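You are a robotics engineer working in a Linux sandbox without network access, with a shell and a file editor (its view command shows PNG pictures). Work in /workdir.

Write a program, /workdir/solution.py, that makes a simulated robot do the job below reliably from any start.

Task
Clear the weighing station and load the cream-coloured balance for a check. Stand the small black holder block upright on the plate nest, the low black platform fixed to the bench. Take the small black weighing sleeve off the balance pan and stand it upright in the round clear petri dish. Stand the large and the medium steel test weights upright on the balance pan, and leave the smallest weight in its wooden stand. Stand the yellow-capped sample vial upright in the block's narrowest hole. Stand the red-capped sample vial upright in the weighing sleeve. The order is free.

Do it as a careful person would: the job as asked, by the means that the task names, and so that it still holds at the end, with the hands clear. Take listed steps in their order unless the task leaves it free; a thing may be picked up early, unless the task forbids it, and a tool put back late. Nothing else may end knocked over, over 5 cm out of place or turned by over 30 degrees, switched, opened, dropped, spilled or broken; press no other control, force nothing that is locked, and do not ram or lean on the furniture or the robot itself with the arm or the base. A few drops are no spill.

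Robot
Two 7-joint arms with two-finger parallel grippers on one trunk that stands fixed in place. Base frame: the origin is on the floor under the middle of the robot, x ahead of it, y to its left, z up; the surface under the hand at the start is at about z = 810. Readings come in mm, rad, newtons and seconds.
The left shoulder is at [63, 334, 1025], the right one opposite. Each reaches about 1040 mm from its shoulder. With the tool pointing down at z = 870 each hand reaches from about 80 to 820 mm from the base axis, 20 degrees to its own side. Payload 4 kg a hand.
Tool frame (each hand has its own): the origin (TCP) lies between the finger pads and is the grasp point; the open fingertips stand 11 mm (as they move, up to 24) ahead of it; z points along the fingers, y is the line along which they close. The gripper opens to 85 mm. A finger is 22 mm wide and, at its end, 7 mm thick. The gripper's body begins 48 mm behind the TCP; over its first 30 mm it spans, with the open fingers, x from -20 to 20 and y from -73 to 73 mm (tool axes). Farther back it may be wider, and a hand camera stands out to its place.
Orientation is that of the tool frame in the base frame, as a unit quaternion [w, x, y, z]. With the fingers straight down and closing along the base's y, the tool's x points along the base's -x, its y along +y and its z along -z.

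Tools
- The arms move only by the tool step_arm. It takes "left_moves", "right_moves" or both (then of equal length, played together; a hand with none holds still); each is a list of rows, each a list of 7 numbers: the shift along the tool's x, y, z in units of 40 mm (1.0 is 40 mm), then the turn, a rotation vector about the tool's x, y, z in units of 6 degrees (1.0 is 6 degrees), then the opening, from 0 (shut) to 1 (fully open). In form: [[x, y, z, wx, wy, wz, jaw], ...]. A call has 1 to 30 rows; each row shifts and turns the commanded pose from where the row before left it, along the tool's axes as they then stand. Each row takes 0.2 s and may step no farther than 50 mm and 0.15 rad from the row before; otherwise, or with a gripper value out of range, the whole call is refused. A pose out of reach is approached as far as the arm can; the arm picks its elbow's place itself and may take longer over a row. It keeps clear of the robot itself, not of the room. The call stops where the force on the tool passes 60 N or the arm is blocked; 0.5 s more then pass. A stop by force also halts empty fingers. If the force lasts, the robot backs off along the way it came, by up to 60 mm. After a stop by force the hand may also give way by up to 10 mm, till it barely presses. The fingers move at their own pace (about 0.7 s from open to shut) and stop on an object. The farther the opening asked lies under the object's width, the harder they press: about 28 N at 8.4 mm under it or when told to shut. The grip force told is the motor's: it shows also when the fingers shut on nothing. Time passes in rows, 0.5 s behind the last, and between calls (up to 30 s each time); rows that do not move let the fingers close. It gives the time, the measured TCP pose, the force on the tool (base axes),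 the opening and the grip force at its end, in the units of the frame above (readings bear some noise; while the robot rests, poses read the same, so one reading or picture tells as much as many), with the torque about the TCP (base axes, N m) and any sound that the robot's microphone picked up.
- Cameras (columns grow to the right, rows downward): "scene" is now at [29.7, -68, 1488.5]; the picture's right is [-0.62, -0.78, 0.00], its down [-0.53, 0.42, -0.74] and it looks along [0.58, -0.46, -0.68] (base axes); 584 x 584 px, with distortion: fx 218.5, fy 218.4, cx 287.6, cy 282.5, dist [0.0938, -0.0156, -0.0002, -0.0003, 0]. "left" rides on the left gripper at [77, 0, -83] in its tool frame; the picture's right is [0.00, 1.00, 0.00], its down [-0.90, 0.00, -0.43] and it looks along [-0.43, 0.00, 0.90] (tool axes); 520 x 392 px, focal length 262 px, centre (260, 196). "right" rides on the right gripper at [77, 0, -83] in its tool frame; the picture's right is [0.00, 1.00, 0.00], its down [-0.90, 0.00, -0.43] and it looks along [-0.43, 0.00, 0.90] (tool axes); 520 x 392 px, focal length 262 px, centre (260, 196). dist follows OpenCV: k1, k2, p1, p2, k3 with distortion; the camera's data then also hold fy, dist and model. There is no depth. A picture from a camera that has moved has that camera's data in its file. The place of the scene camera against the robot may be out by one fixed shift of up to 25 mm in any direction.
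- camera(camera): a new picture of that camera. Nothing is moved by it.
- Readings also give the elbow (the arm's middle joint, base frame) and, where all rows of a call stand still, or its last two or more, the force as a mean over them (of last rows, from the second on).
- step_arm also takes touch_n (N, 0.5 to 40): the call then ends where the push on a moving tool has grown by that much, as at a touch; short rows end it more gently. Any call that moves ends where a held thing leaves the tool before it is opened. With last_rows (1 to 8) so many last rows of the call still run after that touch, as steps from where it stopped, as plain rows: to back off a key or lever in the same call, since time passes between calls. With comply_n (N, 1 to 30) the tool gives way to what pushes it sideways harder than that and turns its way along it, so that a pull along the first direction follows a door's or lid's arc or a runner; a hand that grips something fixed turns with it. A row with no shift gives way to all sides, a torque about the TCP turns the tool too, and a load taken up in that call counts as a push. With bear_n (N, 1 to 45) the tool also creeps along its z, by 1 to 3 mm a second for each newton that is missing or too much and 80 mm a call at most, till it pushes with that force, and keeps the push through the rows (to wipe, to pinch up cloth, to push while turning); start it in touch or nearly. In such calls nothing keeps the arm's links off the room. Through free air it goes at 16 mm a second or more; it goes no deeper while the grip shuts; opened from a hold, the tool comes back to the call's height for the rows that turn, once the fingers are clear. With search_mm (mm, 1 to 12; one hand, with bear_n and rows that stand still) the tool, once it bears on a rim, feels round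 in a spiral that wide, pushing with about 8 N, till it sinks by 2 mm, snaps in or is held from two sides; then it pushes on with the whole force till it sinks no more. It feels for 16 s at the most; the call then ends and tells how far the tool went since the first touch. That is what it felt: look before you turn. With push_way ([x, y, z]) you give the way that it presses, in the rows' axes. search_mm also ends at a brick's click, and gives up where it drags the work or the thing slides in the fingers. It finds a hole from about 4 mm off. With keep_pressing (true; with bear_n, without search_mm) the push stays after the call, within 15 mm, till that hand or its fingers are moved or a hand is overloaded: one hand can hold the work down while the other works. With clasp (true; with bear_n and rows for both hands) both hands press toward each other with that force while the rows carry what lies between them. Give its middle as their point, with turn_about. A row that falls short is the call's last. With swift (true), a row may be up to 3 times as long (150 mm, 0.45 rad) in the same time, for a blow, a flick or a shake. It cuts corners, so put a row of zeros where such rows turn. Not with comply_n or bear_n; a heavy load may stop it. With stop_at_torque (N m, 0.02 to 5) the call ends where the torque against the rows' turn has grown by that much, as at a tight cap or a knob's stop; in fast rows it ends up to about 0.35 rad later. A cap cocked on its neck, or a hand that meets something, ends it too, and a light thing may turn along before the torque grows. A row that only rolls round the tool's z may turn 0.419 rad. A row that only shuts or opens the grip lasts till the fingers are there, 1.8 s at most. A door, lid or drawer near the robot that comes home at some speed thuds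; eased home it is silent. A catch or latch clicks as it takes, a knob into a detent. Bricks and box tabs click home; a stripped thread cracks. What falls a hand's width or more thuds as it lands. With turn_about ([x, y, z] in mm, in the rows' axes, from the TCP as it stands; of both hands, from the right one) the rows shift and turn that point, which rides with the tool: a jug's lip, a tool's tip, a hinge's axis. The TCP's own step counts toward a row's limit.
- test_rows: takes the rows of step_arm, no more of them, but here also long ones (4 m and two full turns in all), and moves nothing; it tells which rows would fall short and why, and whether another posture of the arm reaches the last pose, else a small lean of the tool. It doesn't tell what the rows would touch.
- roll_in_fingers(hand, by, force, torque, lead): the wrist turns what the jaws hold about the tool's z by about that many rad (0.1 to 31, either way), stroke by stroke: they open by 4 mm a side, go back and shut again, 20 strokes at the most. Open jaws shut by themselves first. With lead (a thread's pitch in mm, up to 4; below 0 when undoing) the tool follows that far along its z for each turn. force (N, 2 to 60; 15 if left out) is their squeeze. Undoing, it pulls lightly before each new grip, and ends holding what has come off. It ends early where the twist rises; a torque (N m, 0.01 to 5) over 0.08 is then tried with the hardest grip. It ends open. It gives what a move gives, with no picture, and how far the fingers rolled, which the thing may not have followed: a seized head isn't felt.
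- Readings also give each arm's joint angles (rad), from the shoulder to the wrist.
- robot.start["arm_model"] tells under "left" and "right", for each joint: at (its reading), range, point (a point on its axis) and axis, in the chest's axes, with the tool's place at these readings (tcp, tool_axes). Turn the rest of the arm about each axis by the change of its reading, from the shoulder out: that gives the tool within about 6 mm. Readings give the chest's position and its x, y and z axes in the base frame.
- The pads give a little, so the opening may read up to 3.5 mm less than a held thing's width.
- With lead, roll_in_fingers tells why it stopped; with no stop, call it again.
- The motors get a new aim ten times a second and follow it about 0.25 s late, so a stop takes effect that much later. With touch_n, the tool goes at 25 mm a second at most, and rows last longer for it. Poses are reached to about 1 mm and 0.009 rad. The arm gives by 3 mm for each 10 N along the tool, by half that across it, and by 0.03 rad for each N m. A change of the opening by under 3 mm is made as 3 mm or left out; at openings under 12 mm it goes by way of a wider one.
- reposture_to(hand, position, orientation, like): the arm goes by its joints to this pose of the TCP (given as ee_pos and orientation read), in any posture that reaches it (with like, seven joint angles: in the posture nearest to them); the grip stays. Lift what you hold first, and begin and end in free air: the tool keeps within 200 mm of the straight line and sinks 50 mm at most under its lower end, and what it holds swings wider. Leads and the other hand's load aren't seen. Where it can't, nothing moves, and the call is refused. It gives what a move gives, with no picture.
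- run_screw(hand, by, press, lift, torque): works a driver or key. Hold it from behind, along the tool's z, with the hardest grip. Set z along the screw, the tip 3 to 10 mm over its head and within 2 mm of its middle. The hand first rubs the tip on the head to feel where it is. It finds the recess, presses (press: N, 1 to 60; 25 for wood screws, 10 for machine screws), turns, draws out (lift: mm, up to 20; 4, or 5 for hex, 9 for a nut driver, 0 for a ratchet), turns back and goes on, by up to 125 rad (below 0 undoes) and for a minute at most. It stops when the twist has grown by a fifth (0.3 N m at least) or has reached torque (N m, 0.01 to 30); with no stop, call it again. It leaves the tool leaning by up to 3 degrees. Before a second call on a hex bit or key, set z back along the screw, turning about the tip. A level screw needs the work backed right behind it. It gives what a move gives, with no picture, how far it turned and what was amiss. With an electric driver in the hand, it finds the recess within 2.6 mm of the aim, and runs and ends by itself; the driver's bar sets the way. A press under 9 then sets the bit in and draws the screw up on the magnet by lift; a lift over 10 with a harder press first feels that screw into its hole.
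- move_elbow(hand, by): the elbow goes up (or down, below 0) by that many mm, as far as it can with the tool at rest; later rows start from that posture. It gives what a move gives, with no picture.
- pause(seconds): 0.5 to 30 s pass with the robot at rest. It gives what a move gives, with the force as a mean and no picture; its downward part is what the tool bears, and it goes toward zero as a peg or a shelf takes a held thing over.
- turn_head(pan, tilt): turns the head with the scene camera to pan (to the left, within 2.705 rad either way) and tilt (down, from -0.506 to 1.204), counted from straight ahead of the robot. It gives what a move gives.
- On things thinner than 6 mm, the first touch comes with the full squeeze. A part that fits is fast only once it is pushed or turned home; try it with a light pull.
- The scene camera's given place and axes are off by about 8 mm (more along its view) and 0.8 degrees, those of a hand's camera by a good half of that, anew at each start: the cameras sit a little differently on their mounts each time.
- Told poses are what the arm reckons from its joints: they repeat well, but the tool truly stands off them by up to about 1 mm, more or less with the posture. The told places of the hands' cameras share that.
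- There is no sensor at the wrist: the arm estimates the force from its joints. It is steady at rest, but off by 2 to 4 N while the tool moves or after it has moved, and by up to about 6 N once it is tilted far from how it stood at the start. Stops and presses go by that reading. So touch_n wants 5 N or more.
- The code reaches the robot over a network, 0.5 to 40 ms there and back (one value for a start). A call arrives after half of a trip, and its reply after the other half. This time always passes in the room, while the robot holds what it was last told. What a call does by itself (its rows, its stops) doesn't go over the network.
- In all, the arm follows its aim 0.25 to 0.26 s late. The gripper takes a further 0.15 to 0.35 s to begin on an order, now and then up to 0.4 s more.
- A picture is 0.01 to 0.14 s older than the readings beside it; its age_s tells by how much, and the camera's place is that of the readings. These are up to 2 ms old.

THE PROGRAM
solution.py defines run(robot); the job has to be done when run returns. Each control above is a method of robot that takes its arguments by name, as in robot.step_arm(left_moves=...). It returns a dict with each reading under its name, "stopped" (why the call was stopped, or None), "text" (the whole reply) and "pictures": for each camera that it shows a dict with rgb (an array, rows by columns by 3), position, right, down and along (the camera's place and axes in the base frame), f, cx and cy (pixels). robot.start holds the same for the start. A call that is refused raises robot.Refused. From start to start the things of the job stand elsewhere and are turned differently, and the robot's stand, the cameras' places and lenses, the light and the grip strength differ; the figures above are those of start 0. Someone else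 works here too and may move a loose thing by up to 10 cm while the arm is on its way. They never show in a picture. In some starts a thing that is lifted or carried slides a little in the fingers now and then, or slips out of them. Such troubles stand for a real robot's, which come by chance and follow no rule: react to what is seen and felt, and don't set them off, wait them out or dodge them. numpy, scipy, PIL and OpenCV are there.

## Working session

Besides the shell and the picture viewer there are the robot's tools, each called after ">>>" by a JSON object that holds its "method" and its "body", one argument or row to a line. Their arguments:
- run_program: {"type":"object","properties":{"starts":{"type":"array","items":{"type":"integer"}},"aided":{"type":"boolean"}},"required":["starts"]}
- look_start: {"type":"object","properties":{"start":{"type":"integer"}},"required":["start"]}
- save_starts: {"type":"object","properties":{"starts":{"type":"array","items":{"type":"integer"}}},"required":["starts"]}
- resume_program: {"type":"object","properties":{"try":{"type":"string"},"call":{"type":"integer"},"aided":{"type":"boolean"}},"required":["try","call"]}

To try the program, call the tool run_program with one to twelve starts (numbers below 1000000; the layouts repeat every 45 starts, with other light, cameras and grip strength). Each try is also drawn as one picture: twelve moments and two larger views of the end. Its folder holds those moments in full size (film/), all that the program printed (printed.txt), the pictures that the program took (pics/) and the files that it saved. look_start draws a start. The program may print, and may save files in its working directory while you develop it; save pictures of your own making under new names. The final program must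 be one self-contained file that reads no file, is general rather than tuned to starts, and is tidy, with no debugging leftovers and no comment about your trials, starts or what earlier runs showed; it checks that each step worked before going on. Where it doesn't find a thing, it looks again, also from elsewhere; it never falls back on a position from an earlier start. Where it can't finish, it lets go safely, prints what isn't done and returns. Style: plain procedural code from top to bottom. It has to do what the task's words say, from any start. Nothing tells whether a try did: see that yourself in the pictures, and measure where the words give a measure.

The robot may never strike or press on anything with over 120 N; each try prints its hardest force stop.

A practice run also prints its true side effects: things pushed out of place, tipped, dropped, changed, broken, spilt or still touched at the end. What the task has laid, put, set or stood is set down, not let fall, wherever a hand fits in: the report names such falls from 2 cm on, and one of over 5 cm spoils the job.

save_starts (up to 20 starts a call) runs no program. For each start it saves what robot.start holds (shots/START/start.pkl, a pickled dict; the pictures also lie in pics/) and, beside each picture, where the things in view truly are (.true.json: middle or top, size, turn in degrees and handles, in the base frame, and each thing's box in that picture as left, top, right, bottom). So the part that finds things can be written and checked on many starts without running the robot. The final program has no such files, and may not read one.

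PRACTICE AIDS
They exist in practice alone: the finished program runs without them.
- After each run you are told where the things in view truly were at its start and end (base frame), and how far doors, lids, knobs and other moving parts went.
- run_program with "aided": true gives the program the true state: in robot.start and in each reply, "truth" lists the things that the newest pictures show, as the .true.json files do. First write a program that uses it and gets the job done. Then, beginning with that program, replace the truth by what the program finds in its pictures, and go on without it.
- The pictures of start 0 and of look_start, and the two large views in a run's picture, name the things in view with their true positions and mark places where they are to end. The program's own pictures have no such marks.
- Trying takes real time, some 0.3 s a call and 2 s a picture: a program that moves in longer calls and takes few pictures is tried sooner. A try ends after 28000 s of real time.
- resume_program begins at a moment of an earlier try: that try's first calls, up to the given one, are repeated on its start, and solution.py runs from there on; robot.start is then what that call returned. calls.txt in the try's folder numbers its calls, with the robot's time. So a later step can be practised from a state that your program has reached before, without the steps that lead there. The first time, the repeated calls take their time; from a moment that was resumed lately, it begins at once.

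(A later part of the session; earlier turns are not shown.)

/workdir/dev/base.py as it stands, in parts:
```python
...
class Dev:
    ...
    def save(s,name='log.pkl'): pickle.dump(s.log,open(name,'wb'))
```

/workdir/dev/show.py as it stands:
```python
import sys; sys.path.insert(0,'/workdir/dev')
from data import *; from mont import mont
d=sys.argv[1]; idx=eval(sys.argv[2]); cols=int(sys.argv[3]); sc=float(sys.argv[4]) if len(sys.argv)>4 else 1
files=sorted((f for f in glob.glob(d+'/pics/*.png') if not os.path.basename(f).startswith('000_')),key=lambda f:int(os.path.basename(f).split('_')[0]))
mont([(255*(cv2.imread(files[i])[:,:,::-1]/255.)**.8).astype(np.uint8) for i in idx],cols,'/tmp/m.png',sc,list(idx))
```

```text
truly, parts that move: rear clamp jaw slides from -1 (shut) to 3 (open) mm: -1.1 at the start, -1.1 to -1.1 on the way, -1.1 at the end; balance calibrate key slides from 0 (shut) to 2 (open) mm: -0 at the start, -0 to -0 on the way, -0 at the end; front clamp jaw slides from -1 (shut) to 3 (open) mm: -1.1 at the start, -1.1 to -1.1 on the way, -1.1 at the end; balance tare key slides from 0 (shut) to 2 (open) mm: -0 at the start, -0 to -0 on the way, -0 at the end; emergency stop slides from 0 (shut) to 6 (open) mm: 0 at the start, 0 to 0 on the way, 0 at the end; clamp valve turns from 0 (shut) to 90 (open) degrees: 0 at the start, 0 to 0 on the way, 0 at the end; balance power key slides from 0 (shut) to 2 (open) mm: -0 at the start, -0 to -0 on the way, -0 at the end; air pump switch turns from 0 (shut) to 90 (open) degrees: 0 at the start, 0 to 0 on the way, 0 at the end
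Everything is in its place.

start 180029: the program ran to its end; ended at 642 s after 376 calls; force stops 0; side effects: none; picture: runs/045_start180029/film.png
truly, at the start (base frame, mm): vial holder block middle [710.0, -27.0, 836.0], turned 127.0 degrees; plate nest top [715.0, -509.0, 839.0], turned 45.0 degrees; weighing sleeve top [573.0, 10.0, 871.0], turned -126.0 degrees; petri dish top [839.0, -423.0, 814.0], turned -4.0 degrees; hundred gram test weight middle [436.0, -417.0, 829.0], turned -126.0 degrees; weighing pan top [598.0, 27.0, 868.0], turned 45.0 degrees; fifty gram test weight middle [397.0, -203.0, 825.0], turned -39.0 degrees; sample vial middle [1007.0, -309.0, 833.0], turned -35.0 degrees; holder block narrow hole top [707.0, -45.0, 835.0], turned 127.0 degrees; sample vial middle [510.0, -391.0, 833.0], turned 175.0 degrees; balance power key middle [650.0, 148.0, 1065.0], slid to -0.0 (shut 0.0, open 2.0); vial cap middle [422.0, -91.0, 946.0], turned -91.0 degrees; vial cap middle [408.0, -77.0, 946.0], turned -69.0 degrees; vial cap middle [436.0, -105.0, 946.0], turned -120.0 degrees; vial cap middle [450.0, -120.0, 946.0], turned 154.0 degrees; vial cap middle [394.0, -176.0, 946.0], turned 97.0 degrees
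truly, at the end (base frame, mm): vial holder block middle [717.0, -508.0, 865.0], turned 136.0 degrees; weighing sleeve top [839.0, -421.0, 817.0], turned -131.0 degrees; petri dish top [839.0, -423.0, 814.0], turned -4.0 degrees; hundred gram test weight middle [615.0, 34.0, 887.0], turned -43.0 degrees; weighing pan top [598.0, 27.0, 867.0], turned 45.0 degrees; fifty gram test weight middle [577.0, 23.0, 882.0], turned -162.0 degrees; holder block narrow hole top [716.0, -526.0, 864.0], turned 136.0 degrees; barrier belt middle [295.0, 769.0, 929.0], its own corners [[14.0, 1040.0, 905.0], [577.0, 498.0, 905.0], [577.0, 498.0, 955.0], [14.0, 1040.0, 955.0]], 8% lying open; shaker run key middle [405.0, -821.0, 876.0], slid to -0.0 (shut 0.0, open 2.0); mains switch middle [371.0, -967.0, 862.0], turned to 90.0 degrees (shut 0.0, open 90.0); shaker speed dial middle [415.0, -923.0, 862.0], turned to -60.0 degrees (shut -60.0, open 60.0); barrier belt middle [75.0, 501.0, 929.0], its own corners [[-227.0, 793.0, 905.0], [376.0, 209.0, 905.0], [376.0, 209.0, 955.0], [-227.0, 793.0, 955.0]], 8% lying open; shaker heat dial middle [462.0, -876.0, 862.0], turned to -60.0 degrees (shut -60.0, open 60.0); emergency stop middle [498.0, -731.0, 899.0], slid to 0.0 (shut 0.0, open 6.0)
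truly, parts that move: balance power key slides from 0 (shut) to 2 (open) mm: -0 at the start, -0 to -0 on the way, -0 at the end; balance tare key slides from 0 (shut) to 2 (open) mm: -0 at the start, -0 to -0 on the way, -0 at the end; rear clamp jaw slides from -1 (shut) to 3 (open) mm: -1.1 at the start, -1.1 to -1.1 on the way, -1.1 at the end; front clamp jaw slides from -1 (shut) to 3 (open) mm: -1.1 at the start, -1.1 to -1.1 on the way, -1.1 at the end; emergency stop slides from 0 (shut) to 6 (open) mm: 0 at the start, 0 to 0 on the way, 0 at the end; shaker run key slides from 0 (shut) to 2 (open) mm: -0 at the start, -0 to -0 on the way, -0 at the end; mains switch turns from 0 (shut) to 90 (open) degrees: 90 at the start, 90 to 90 on the way, 90 at the end; shaker speed dial turns from -60 (shut) to 60 (open) degrees: -60 at the start, -60 to -60 on the way, -60 at the end
Everything is in its place.

start 180033: the program ran to its end; ended at 577 s after 324 calls; force stops 0; side effects: none; picture: runs/045_start180033/film.png
truly, at the start (base frame, mm): vial holder block middle [737.0, -393.0, 836.0], turned 58.0 degrees; plate nest top [396.0, -716.0, 839.0], turned 0.0 degrees; weighing sleeve top [682.0, -233.0, 871.0], turned 169.0 degrees; petri dish top [671.0, -815.0, 814.0], turned -16.0 degrees; hundred gram test weight middle [357.0, -356.0, 829.0], turned -10.0 degrees; weighing pan top [692.0, -253.0, 868.0], turned 0.0 degrees; fifty gram test weight middle [256.0, -474.0, 825.0], turned -46.0 degrees; sample vial middle [524.0, -872.0, 833.0], turned 28.0 degrees; holder block narrow hole top [719.0, -396.0, 835.0], turned 58.0 degrees; sample vial middle [563.0, -349.0, 833.0], turned -90.0 degrees; glass vial middle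 [387.0, -599.0, 962.0], turned 30.0 degrees; vial cap middle [384.0, -193.0, 946.0], turned -30.0 degrees; vial cap middle [404.0, -193.0, 946.0], turned 165.0 degrees; vial cap middle [424.0, -193.0, 946.0], turned -53.0 degrees; rear clamp jaw middle [387.0, -577.0, 925.0], slid to -1.1 (shut -1.0, open 3.0); vial cap middle [444.0, -193.0, 946.0], turned -58.0 degrees
truly, at the end (base frame, mm): vial holder block middle [397.0, -715.0, 865.0], turned 2.0 degrees; plate nest top [396.0, -716.0, 839.0], turned 0.0 degrees; weighing sleeve top [672.0, -815.0, 817.0], turned 144.0 degrees; petri dish top [671.0, -815.0, 814.0], turned -16.0 degrees; hundred gram test weight middle [675.0, -242.0, 887.0], turned -157.0 degrees; weighing pan top [692.0, -253.0, 867.0], turned 0.0 degrees; fifty gram test weight middle [709.0, -260.0, 882.0], turned 18.0 degrees; sample vial middle [385.0, -703.0, 887.0], turned 58.0 degrees; holder block narrow hole top [384.0, -702.0, 864.0], turned 2.0 degrees; sample vial middle [672.0, -815.0, 840.0], turned -177.0 degrees; emergency stop middle [85.0, -719.0, 899.0], slid to 0.0 (shut 0.0, open 6.0); clamp valve middle [82.0, -795.0, 862.0], turned to 0.0 degrees (shut 0.0, open 90.0); air pump switch middle [22.0, -795.0, 862.0], turned to 0.0 degrees (shut 0.0, open 90.0); glass vial middle [387.0, -599.0, 962.0], turned 30.0 degrees; sample vial middle [190.0, -915.0, 836.0], turned -12.0 degrees; sample vial middle [230.0, -915.0, 836.0], turned 19.0 degrees
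truly, parts that move: rear clamp jaw slides from -1 (shut) to 3 (open) mm: -1.1 at the start, -1.1 to -1.1 on the way, -1.1 at the end; front clamp jaw slides from -1 (shut) to 3 (open) mm: -1.1 at the start, -1.1 to -1.1 on the way, -1.1 at the end; emergency stop slides from 0 (shut) to 6 (open) mm: 0 at the start, 0 to 0 on the way, 0 at the end; clamp valve turns from 0 (shut) to 90 (open) degrees: 0 at the start, 0 to 0 on the way, 0 at the end; air pump switch turns from 0 (shut) to 90 (open) degrees: 0 at the start, 0 to 0 on the way, 0 at the end; balance calibrate key slides from 0 (shut) to 2 (open) mm: -0 at the start, -0 to -0 on the way, -0 at the end; balance tare key slides from 0 (shut) to 2 (open) mm: -0 at the start, -0 to -0 on the way, -0 at the end; balance power key slides from 0 (shut) to 2 (open) mm: -0 at the start, -0 to -0 on the way, -0 at the end
Everything is in its place.

start 180036: the program ran to its end; ended at 566 s after 327 calls; force stops 0; side effects: none; picture: runs/045_start180036/film.png
truly, at the start (base frame, mm): vial holder block middle [615.0, -475.0, 836.0], turned 63.0 degrees; plate nest top [396.0, -716.0, 839.0], turned 0.0 degrees; weighing sleeve top [669.0, -270.0, 871.0], turned 102.0 degrees; petri dish top [604.0, -729.0, 814.0], turned 22.0 degrees; hundred gram test weight middle [291.0, -216.0, 829.0], turned -14.0 degrees; weighing pan top [692.0, -253.0, 868.0], turned 0.0 degrees; fifty gram test weight middle [446.0, -318.0, 825.0], turned 73.0 degrees; sample vial middle [591.0, -950.0, 833.0], turned 48.0 degrees; holder block narrow hole top [597.0, -480.0, 835.0], turned 63.0 degrees; sample vial middle [329.0, -504.0, 833.0], turned -98.0 degrees; glass vial middle [387.0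, -599.0, 962.0], turned 30.0 degrees; rear clamp jaw middle [387.0, -577.0, 925.0], slid to -1.1 (shut -1.0, open 3.0); front clamp jaw middle [387.0, -620.0, 925.0], slid to -1.1 (shut -1.0, open 3.0); vial cap middle [384.0, -193.0, 946.0], turned -30.0 degrees; vial cap middle [404.0, -193.0, 946.0], turned 165.0 degrees; vial cap middle [424.0, -193.0, 946.0], turned -53.0 degrees
truly, at the end (base frame, mm): vial holder block middle [401.0, -717.0, 865.0], turned 42.0 degrees; plate nest top [396.0, -716.0, 839.0], turned 0.0 degrees; weighing sleeve top [604.0, -730.0, 817.0], turned 72.0 degrees; petri dish top [604.0, -729.0, 814.0], turned 22.0 degrees; hundred gram test weight middle [673.0, -243.0, 887.0], turned -10.0 degrees; weighing pan top [692.0, -253.0, 867.0], turned 0.0 degrees; fifty gram test weight middle [711.0, -260.0, 882.0], turned 67.0 degrees; sample vial middle [383.0, -715.0, 887.0], turned 94.0 degrees; holder block narrow hole top [382.0, -715.0, 864.0], turned 42.0 degrees; sample vial middle [604.0, -730.0, 840.0], turned -32.0 degrees; emergency stop middle [85.0, -719.0, 899.0], slid to 0.0 (shut 0.0, open 6.0); clamp valve middle [82.0, -795.0, 862.0], turned to 0.0 degrees (shut 0.0, open 90.0); air pump switch middle [22.0, -795.0, 862.0], turned to 0.0 degrees (shut 0.0, open 90.0); glass vial middle [387.0, -599.0, 962.0], turned 30.0 degrees; sample vial middle [190.0, -915.0, 836.0], turned -12.0 degrees; sample vial middle [230.0, -915.0, 836.0], turned 19.0 degrees
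truly, parts that move: rear clamp jaw slides from -1 (shut) to 3 (open) mm: -1.1 at the start, -1.1 to -1.1 on the way, -1.1 at the end; front clamp jaw slides from -1 (shut) to 3 (open) mm: -1.1 at the start, -1.1 to -1.1 on the way, -1.1 at the end; emergency stop slides from 0 (shut) to 6 (open) mm: 0 at the start, 0 to 0 on the way, 0 at the end; clamp valve turns from 0 (shut) to 90 (open) degrees: 0 at the start, 0 to 0 on the way, 0 at the end; air pump switch turns from 0 (shut) to 90 (open) degrees: 0 at the start, 0 to 0 on the way, 0 at the end; balance calibrate key slides from 0 (shut) to 2 (open) mm: -0 at the start, -0 to -0 on the way, -0 at the end; balance tare key slides from 0 (shut) to 2 (open) mm: -0 at the start, -0 to -0 on the way, -0 at the end; balance power key slides from 0 (shut) to 2 (open) mm: -0 at the start, -0 to -0 on the way, -0 at the end
Everything is in its place.

start 180040: the program ran to its end; ended at 558 s after 320 calls; force stops 0; side effects: none; picture: runs/045_start180040/film.png
truly, at the start (base frame, mm): vial holder block middle [742.0, 91.0, 836.0], turned -163.0 degrees; plate nest top [786.0, -226.0, 839.0], turned 45.0 degrees; weighing sleeve top [658.0, 319.0, 871.0], turned 111.0 degrees; petri dish top [921.0, 112.0, 814.0], turned -83.0 degrees; hundred gram test weight middle [489.0, -137.0, 829.0], turned 79.0 degrees; weighing pan top [668.0, 310.0, 868.0], turned 45.0 degrees; fifty gram test weight middle [363.0, 58.0, 825.0], turned -163.0 degrees; sample vial middle [698.0, -253.0, 833.0], turned -141.0 degrees; holder block narrow hole top [758.0, 82.0, 835.0], turned -163.0 degrees; sample vial middle [579.0, -149.0, 833.0], turned -92.0 degrees; vial cap middle [408.0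, 135.0, 946.0], turned 15.0 degrees; vial cap middle [422.0, 149.0, 946.0], turned -150.0 degrees; vial cap middle [422.0, 121.0, 946.0], turned 34.0 degrees; vial cap middle [436.0, 163.0, 946.0], turned -8.0 degrees; vial cap middle [436.0, 107.0, 946.0], turned -170.0 degrees; vial cap middle [450.0, 121.0, 946.0], turned -45.0 degrees
truly, at the end (base frame, mm): vial holder block middle [789.0, -224.0, 865.0], turned -134.0 degrees; plate nest top [786.0, -226.0, 839.0], turned 45.0 degrees; weighing sleeve top [922.0, 111.0, 817.0], turned 60.0 degrees; petri dish top [921.0, 111.0, 814.0], turned -83.0 degrees; hundred gram test weight middle [689.0, 317.0, 887.0], turned 155.0 degrees; weighing pan top [668.0, 310.0, 867.0], turned 45.0 degrees; fifty gram test weight middle [648.0, 307.0, 882.0], turned -173.0 degrees; sample vial middle [807.0, -225.0, 887.0], turned -168.0 degrees; holder block narrow hole top [808.0, -225.0, 864.0], turned -134.0 degrees; sample vial middle [921.0, 111.0, 840.0], turned -113.0 degrees; barrier belt middle [145.0, 784.0, 929.0], its own corners [[-156.0, 1076.0, 905.0], [447.0, 492.0, 905.0], [447.0, 492.0, 955.0], [-156.0, 1076.0, 955.0]], 8% lying open; barrier belt middle [366.0, 1052.0, 929.0], its own corners [[84.0, 1323.0, 905.0], [648.0, 781.0, 905.0], [648.0, 781.0, 955.0], [84.0, 1323.0, 955.0]], 8% lying open; mains switch middle [442.0, -684.0, 862.0], turned to 90.0 degrees (shut 0.0, open 90.0)
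truly, parts that move: balance power key slides from 0 (shut) to 2 (open) mm: -0 at the start, -0 to -0 on the way, -0 at the end; rear clamp jaw slides from -1 (shut) to 3 (open) mm: -1.1 at the start, -1.1 to -1.1 on the way, -1.1 at the end; front clamp jaw slides from -1 (shut) to 3 (open) mm: -1.1 at the start, -1.1 to -1.1 on the way, -1.1 at the end; emergency stop slides from 0 (shut) to 6 (open) mm: 0 at the start, 0 to 0 on the way, 0 at the end; shaker run key slides from 0 (shut) to 2 (open) mm: -0 at the start, -0 to -0 on the way, -0 at the end; shaker heat dial turns from -60 (shut) to 60 (open) degrees: -60 at the start, -60 to -60 on the way, -60 at the end; air pump switch turns from 0 (shut) to 90 (open) degrees: 0 at the start, 0 to 0 on the way, 0 at the end; shaker speed dial turns from -60 (shut) to 60 (open) degrees: -60 at the start, -60 to -60 on the way, -60 at the end
Everything is in its place.

start 180043: the program ran to its end; ended at 559 s after 317 calls; force stops 0; side effects: none; picture: runs/045_start180043/film.png
truly, at the start (base frame, mm): vial holder block middle [777.0, -467.0, 836.0], turned -99.0 degrees; plate nest top [396.0, -716.0, 839.0], turned 0.0 degrees; weighing sleeve top [672.0, -274.0, 871.0], turned 94.0 degrees; petri dish top [621.0, -646.0, 814.0], turned -162.0 degrees; hundred gram test weight middle [234.0, -584.0, 829.0], turned -22.0 degrees; weighing pan top [692.0, -253.0, 868.0], turned 0.0 degrees; fifty gram test weight middle [283.0, -337.0, 825.0], turned -81.0 degrees; sample vial middle [628.0, -826.0, 833.0], turned -24.0 degrees; holder block narrow hole top [792.0, -457.0, 835.0], turned -99.0 degrees; sample vial middle [456.0, -144.0, 833.0], turned 67.0 degrees;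 glass vial middle [387.0, -599.0, 962.0], turned 30.0 degrees; rear clamp jaw middle [387.0, -577.0, 925.0], slid to -1.1 (shut -1.0, open 3.0); front clamp jaw middle [387.0, -620.0, 925.0], slid to -1.1 (shut -1.0, open 3.0); vial clamp module middle [387.0, -592.0, 875.0], turned 0.0 degrees; vial cap middle [384.0, -193.0, 946.0], turned -30.0 degrees; vial cap middle [404.0, -193.0, 946.0], turned 165.0 degrees
truly, at the end (base frame, mm): vial holder block middle [398.0, -716.0, 865.0], turned -139.0 degrees; plate nest top [396.0, -716.0, 839.0], turned 0.0 degrees; weighing sleeve top [620.0, -645.0, 817.0], turned 62.0 degrees; petri dish top [621.0, -646.0, 814.0], turned -162.0 degrees; hundred gram test weight middle [674.0, -262.0, 887.0], turned -10.0 degrees; weighing pan top [692.0, -253.0, 867.0], turned 0.0 degrees; fifty gram test weight middle [710.0, -241.0, 882.0], turned -25.0 degrees; sample vial middle [416.0, -718.0, 887.0], turned 11.0 degrees; holder block narrow hole top [416.0, -718.0, 864.0], turned -139.0 degrees; sample vial middle [620.0, -645.0, 840.0], turned 116.0 degrees; emergency stop middle [85.0, -719.0, 899.0], slid to 0.0 (shut 0.0, open 6.0); clamp valve middle [82.0, -795.0, 862.0], turned to 0.0 degrees (shut 0.0, open 90.0); air pump switch middle [22.0, -795.0, 862.0], turned to 0.0 degrees (shut 0.0, open 90.0); glass vial middle [387.0, -599.0, 962.0], turned 30.0 degrees; sample vial middle [190.0, -915.0, 836.0], turned -12.0 degrees; sample vial middle [230.0, -915.0, 836.0], turned 19.0 degrees
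truly, parts that move: rear clamp jaw slides from -1 (shut) to 3 (open) mm: -1.1 at the start, -1.1 to -1.1 on the way, -1.1 at the end; front clamp jaw slides from -1 (shut) to 3 (open) mm: -1.1 at the start, -1.1 to -1.1 on the way, -1.1 at the end; emergency stop slides from 0 (shut) to 6 (open) mm: 0 at the start, 0 to 0 on the way, 0 at the end; clamp valve turns from 0 (shut) to 90 (open) degrees: 0 at the start, 0 to 0 on the way, 0 at the end; air pump switch turns from 0 (shut) to 90 (open) degrees: 0 at the start, 0 to 0 on the way, 0 at the end; balance calibrate key slides from 0 (shut) to 2 (open) mm: -0 at the start, -0 to -0 on the way, -0 at the end; balance tare key slides from 0 (shut) to 2 (open) mm: -0 at the start, -0 to -0 on the way, -0 at the end; balance power key slides from 0 (shut) to 2 (open) mm: -0 at the start, -0 to -0 on the way, -0 at the end
Everything is in its place.
```

```bash
cd /workdir; for s in 180011 180029; do python3 dev/show.py runs/045_start$s "[-6,-5,-4,-2]" 4 0.8; cp /tmp/m.png /tmp/m_$s.png; done; python3 -c "
from PIL import Image
ims=[Image.open(f'/tmp/m_{s}.png') for s in (180011,180029)]
o=Image.new('RGB',(ims[0].width,sum(i.height for i in ims)))
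y=0
for i in ims: o.paste(i,(0,y)); y+=i.height
o.save('/tmp/a.png')"; for d in runs/045_*; do echo -n "$d $(ls $d/pics/*.png | wc -l); "; done; python3 dev/show.py runs/045_start180025 "list(range(18,54))+list(range(-42,-6))" 9 0.38
```

```text
runs/045_start180002 58; runs/045_start180006 55; runs/045_start180011 55; runs/045_start180014 61; runs/045_start180018 62; runs/045_start180022 64; runs/045_start180025 212; runs/045_start180029 67; runs/045_start180033 55; runs/045_start180036 55; runs/045_start180040 55; runs/045_start180043 55; 
```

View /tmp/a.png

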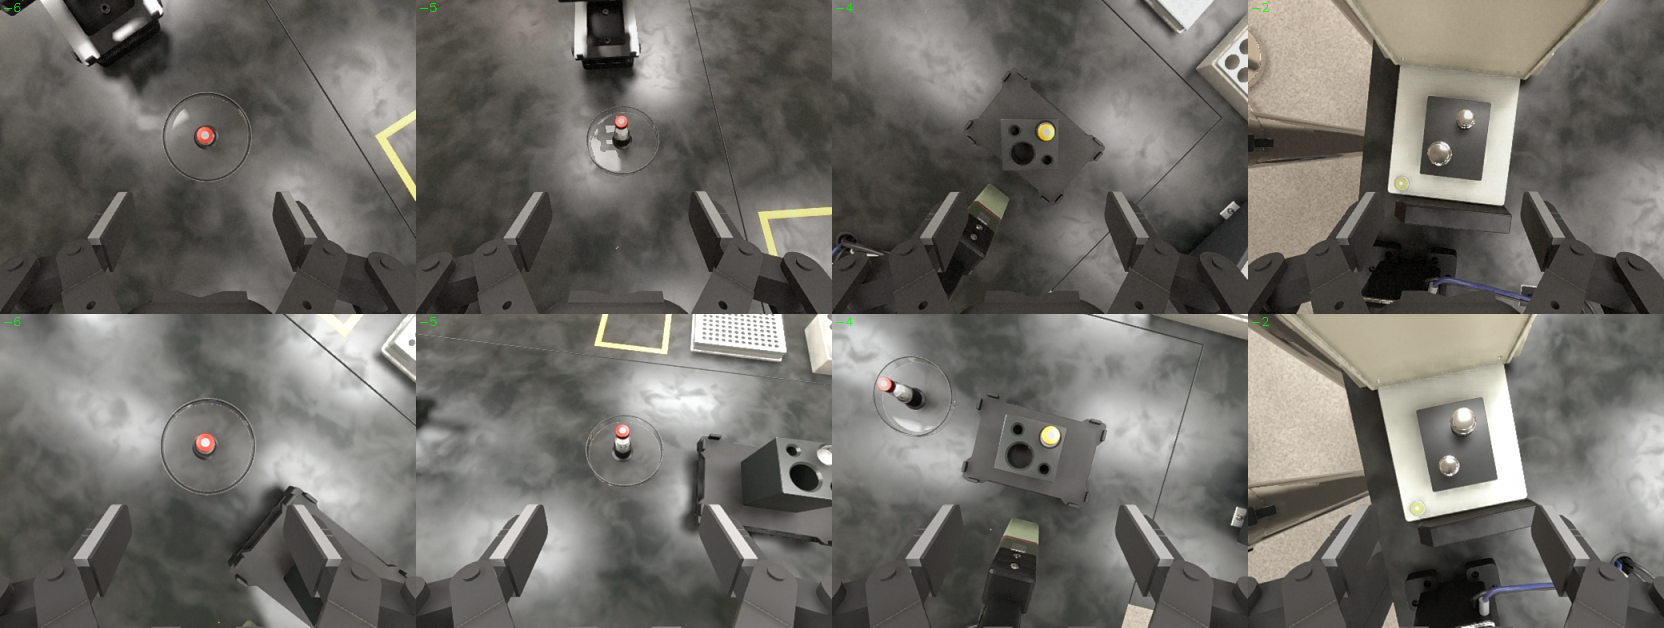

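View /tmp/m.png

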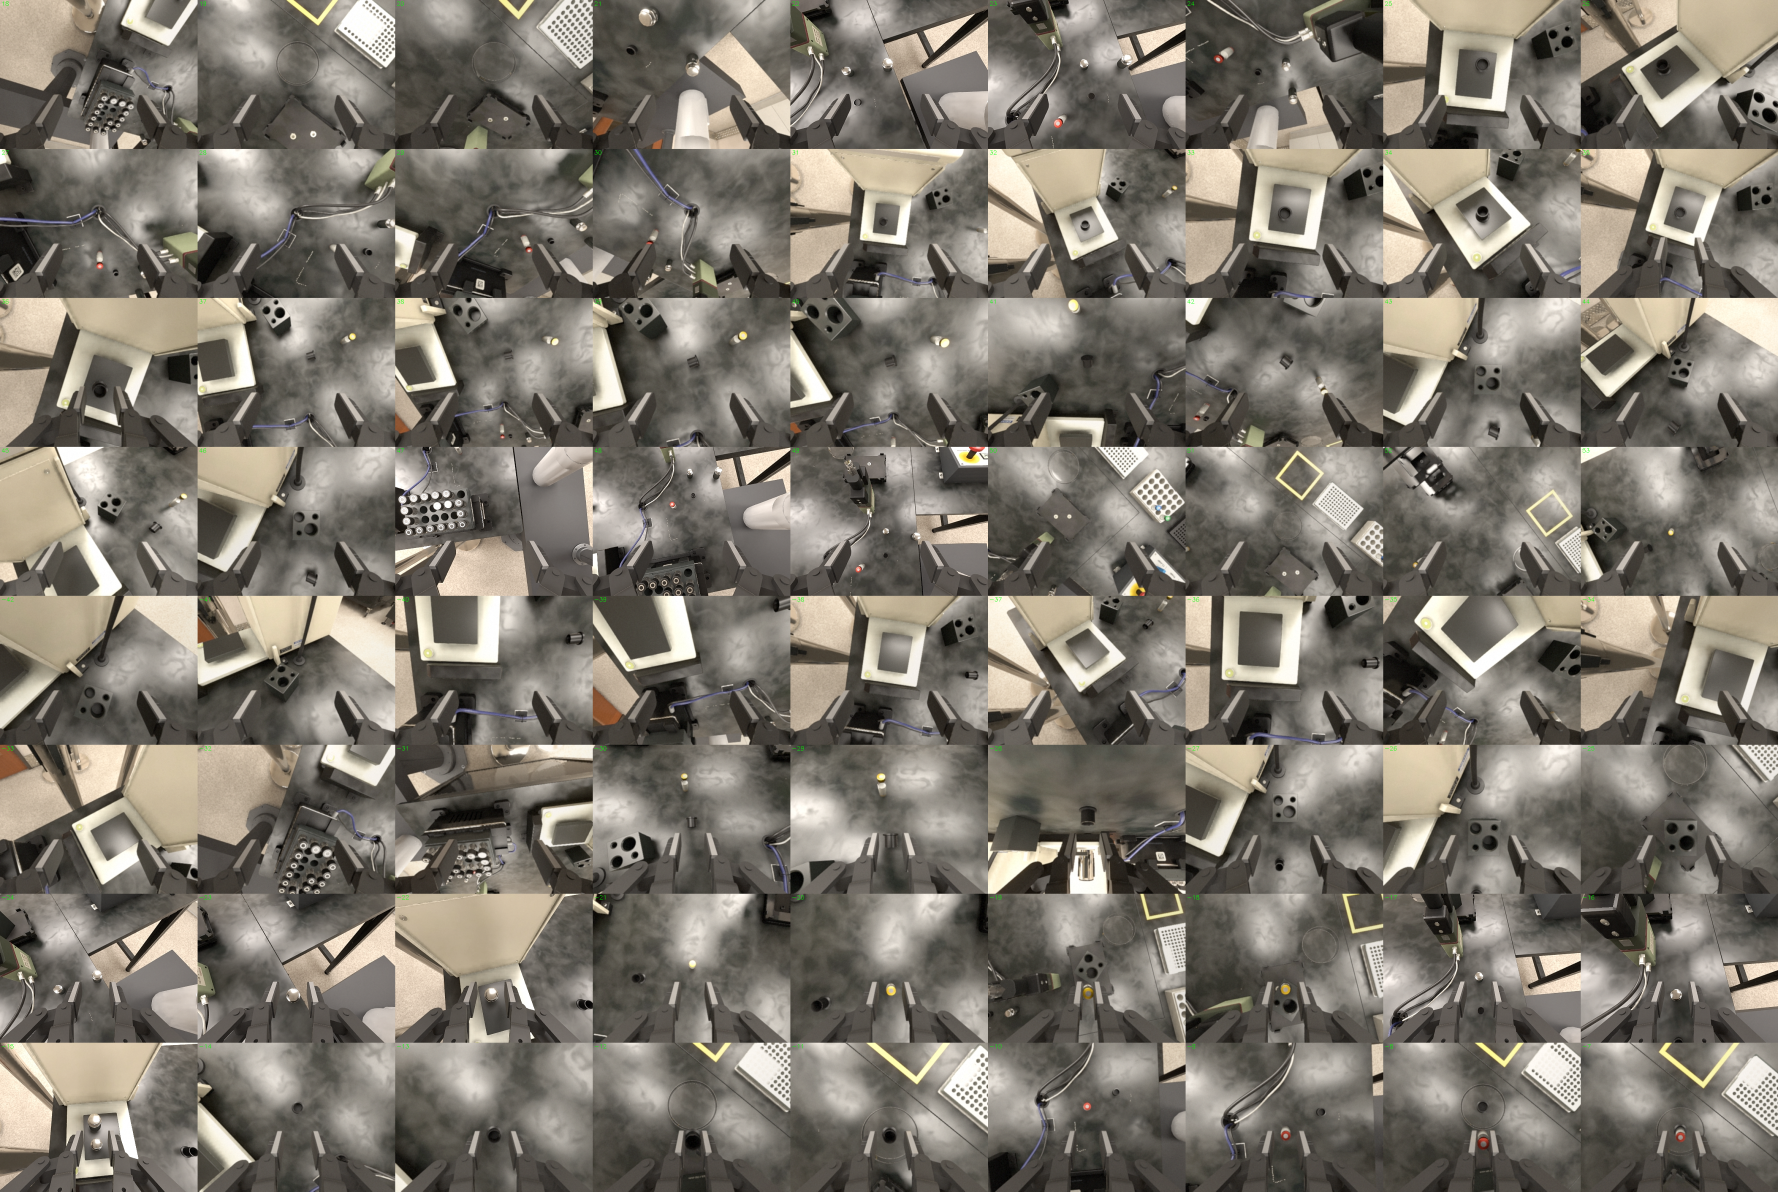

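```bash
cd /workdir; i=0; for r in 045_start180014 045_start180018 045_start180022 045_start180029; do python3 dev/show.py runs/$r "list(range(-42,-6))" 12 0.3; cp /tmp/m.png /tmp/q$i.png; i=$((i+1)); done; for r in 045_start180002 044_start90001 044_start90013 044_start90016; do python3 dev/show.py runs/$r "list(range(-42,-6))" 12 0.3; cp /tmp/m.png /tmp/q$i.png; i=$((i+1)); done; python3 -c "
from PIL import Image
for k,f in ((0,'a'),(4,'b')):
    ims=[Image.open(f'/tmp/q{i}.png') for i in range(k,k+4)]
    o=Image.new('RGB',(ims[0].width,sum(i.height+14 for i in ims)))
    y=0
    for i in ims: o.paste(i,(0,y)); y+=i.height+14
    o.save(f'/tmp/{f}.png')"; cmp solution.py runs/045_start180002/solution.py && cmp solution.py runs/044_start90001/solution.py && echo same; grep -n '#' solution.py | cut -c1-170
```

```text
same
28:# The station's equipment in the bench frame: x from, x to, y from, y to, bottom, top.
30:    [-162, 700, -700, 582, 0, BENCH_Z],  # bench and side table
32:    [-64, -19, 436, 476, 0, 821],  # shaker: four feet, rail, body, rack, vials
40:    [197, 222, 392, 530, 0, 860],  # balance: front bar, base, pan, tower, display, lugs
46:    [-64, 64, -43, 43, 0, NEST_Z],  # nest and its corner tabs
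51:    [-27, 7, 81, 153, 0, 935],  # clamp, its jaws and vial, and the vial's cap on the bench
56:    [425, 540, -75, 25, 0, 1090],  # plate hotel
57:    [225, 700, 660, 810, 0, 970],  # barrier posts and belt
58:    [-620, -268, -132, 68, 0, 900],  # control box and its lugs
60:    [-51, 80, -288, -199, 0, 826],  # well plates and tube rack
65:# The clamp's hoses, the shaker's two leads and the balance's cord: a radius and points along them.
75:# Radius and height of each loose thing, its width in the fingers, and how far over its foot they
76:# end: as a rule, and where room is short.
87:NARROW, BROAD = 1, 2  # the sides that the block can lie on
89:# What each thing is to stand in, how far its floor lies over its foot, and how deep it is.
128:# ---------------------------------------------------------------- the arm and the room around it
193:    least_bend = hand_angle - forearm_angle  # wherever the elbow swings; at 0 the wrist may flip over
292:    return np.minimum(least, np.maximum(0.4 * room, room - 12))  # the elbow may swing a little
315:# ---------------------------------------------------------------- choosing grips and paths
569:# ---------------------------------------------------------------- moving
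720:# ---------------------------------------------------------------- taking pictures
789:# ---------------------------------------------------------------- the cameras
791:# The fingers' edges are rounded, which makes the camera seem to sit off its place by this much.
892:# ---------------------------------------------------------------- outlines and matching them to pictures
1117:# ---------------------------------------------------------------- finding the loose things
1119:# The least score at which an outline counts as seen.
1127:# In the bench frame: the corners of the area searched, points that cover it, and places that are easily hidden.
1273:        if first > 1.5:  # it may have been moved just now
1355:# ---------------------------------------------------------------- picking up and setting down
1447:    if up > 1 and state["reading"]["stopped"]:  # the vial has slid down in the fingers
1543:# ---------------------------------------------------------------- the job
```

View /tmp/a.png

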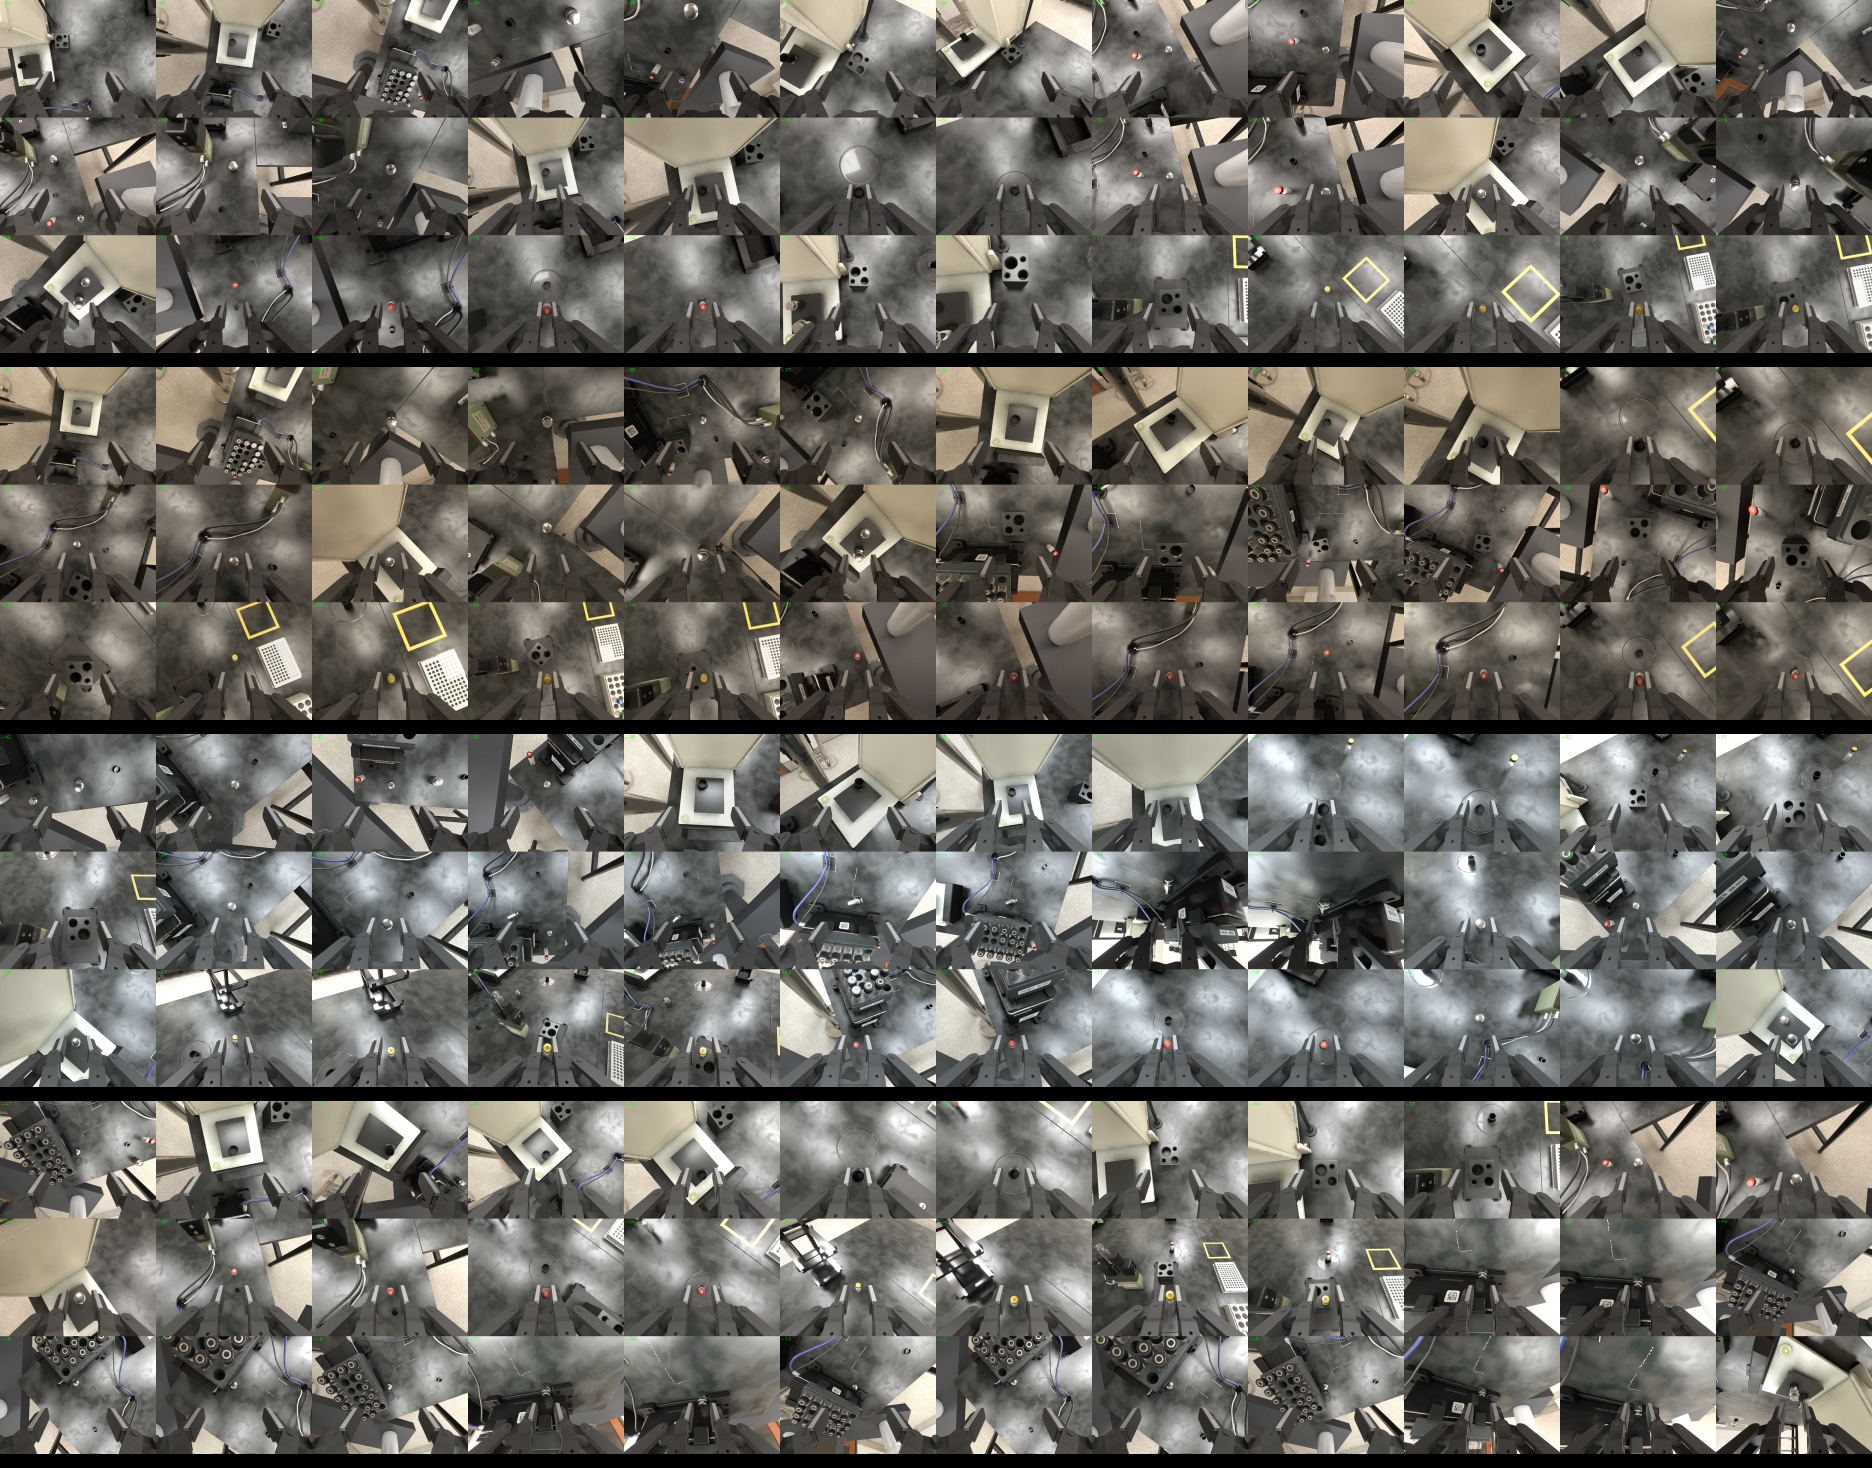

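View /tmp/b.png

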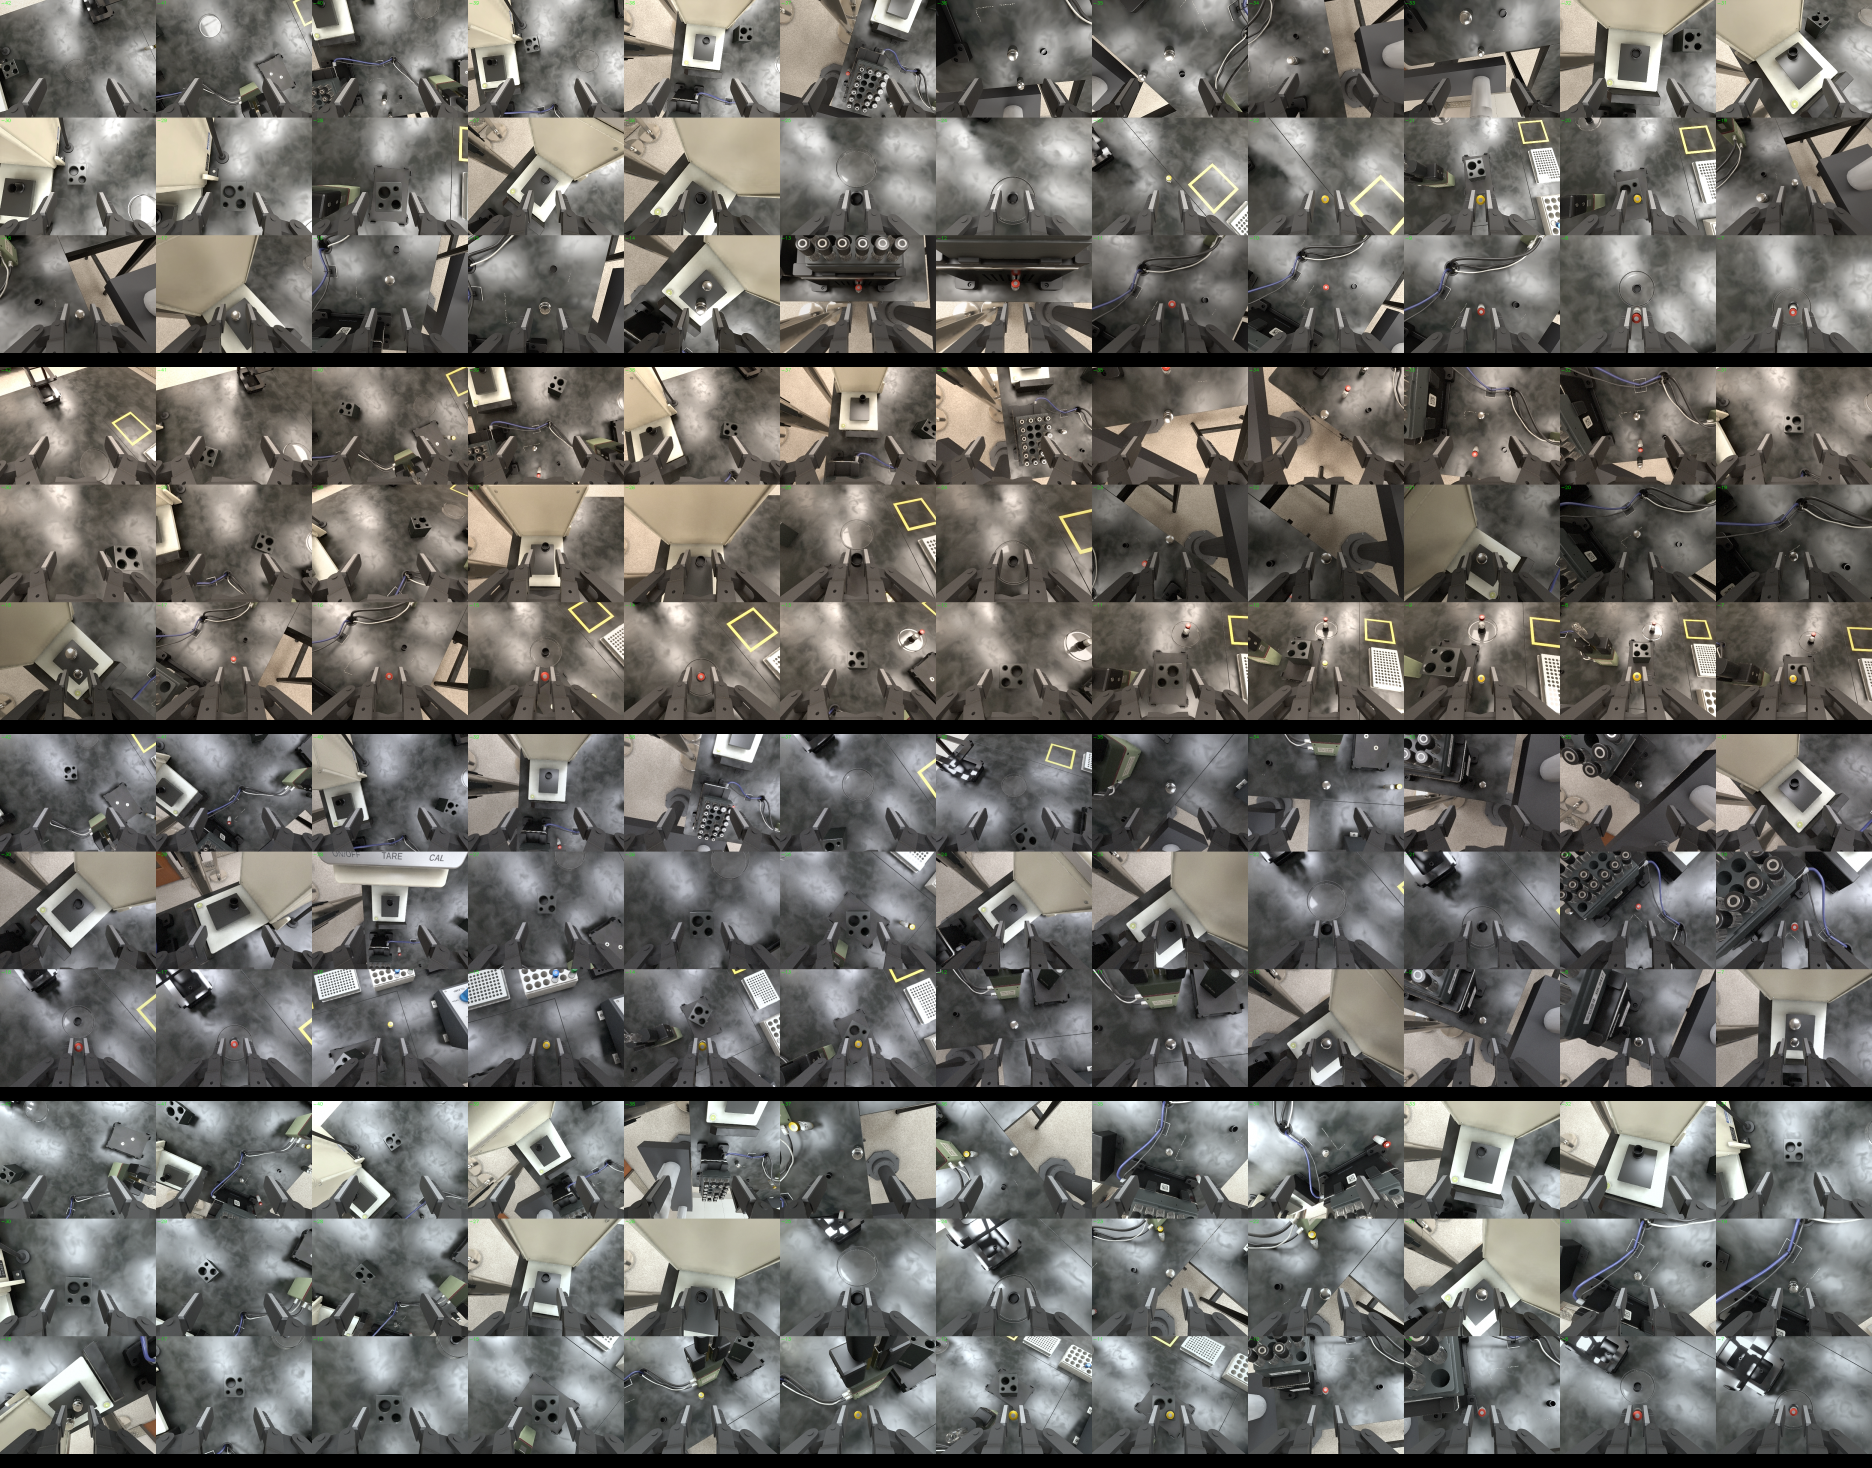

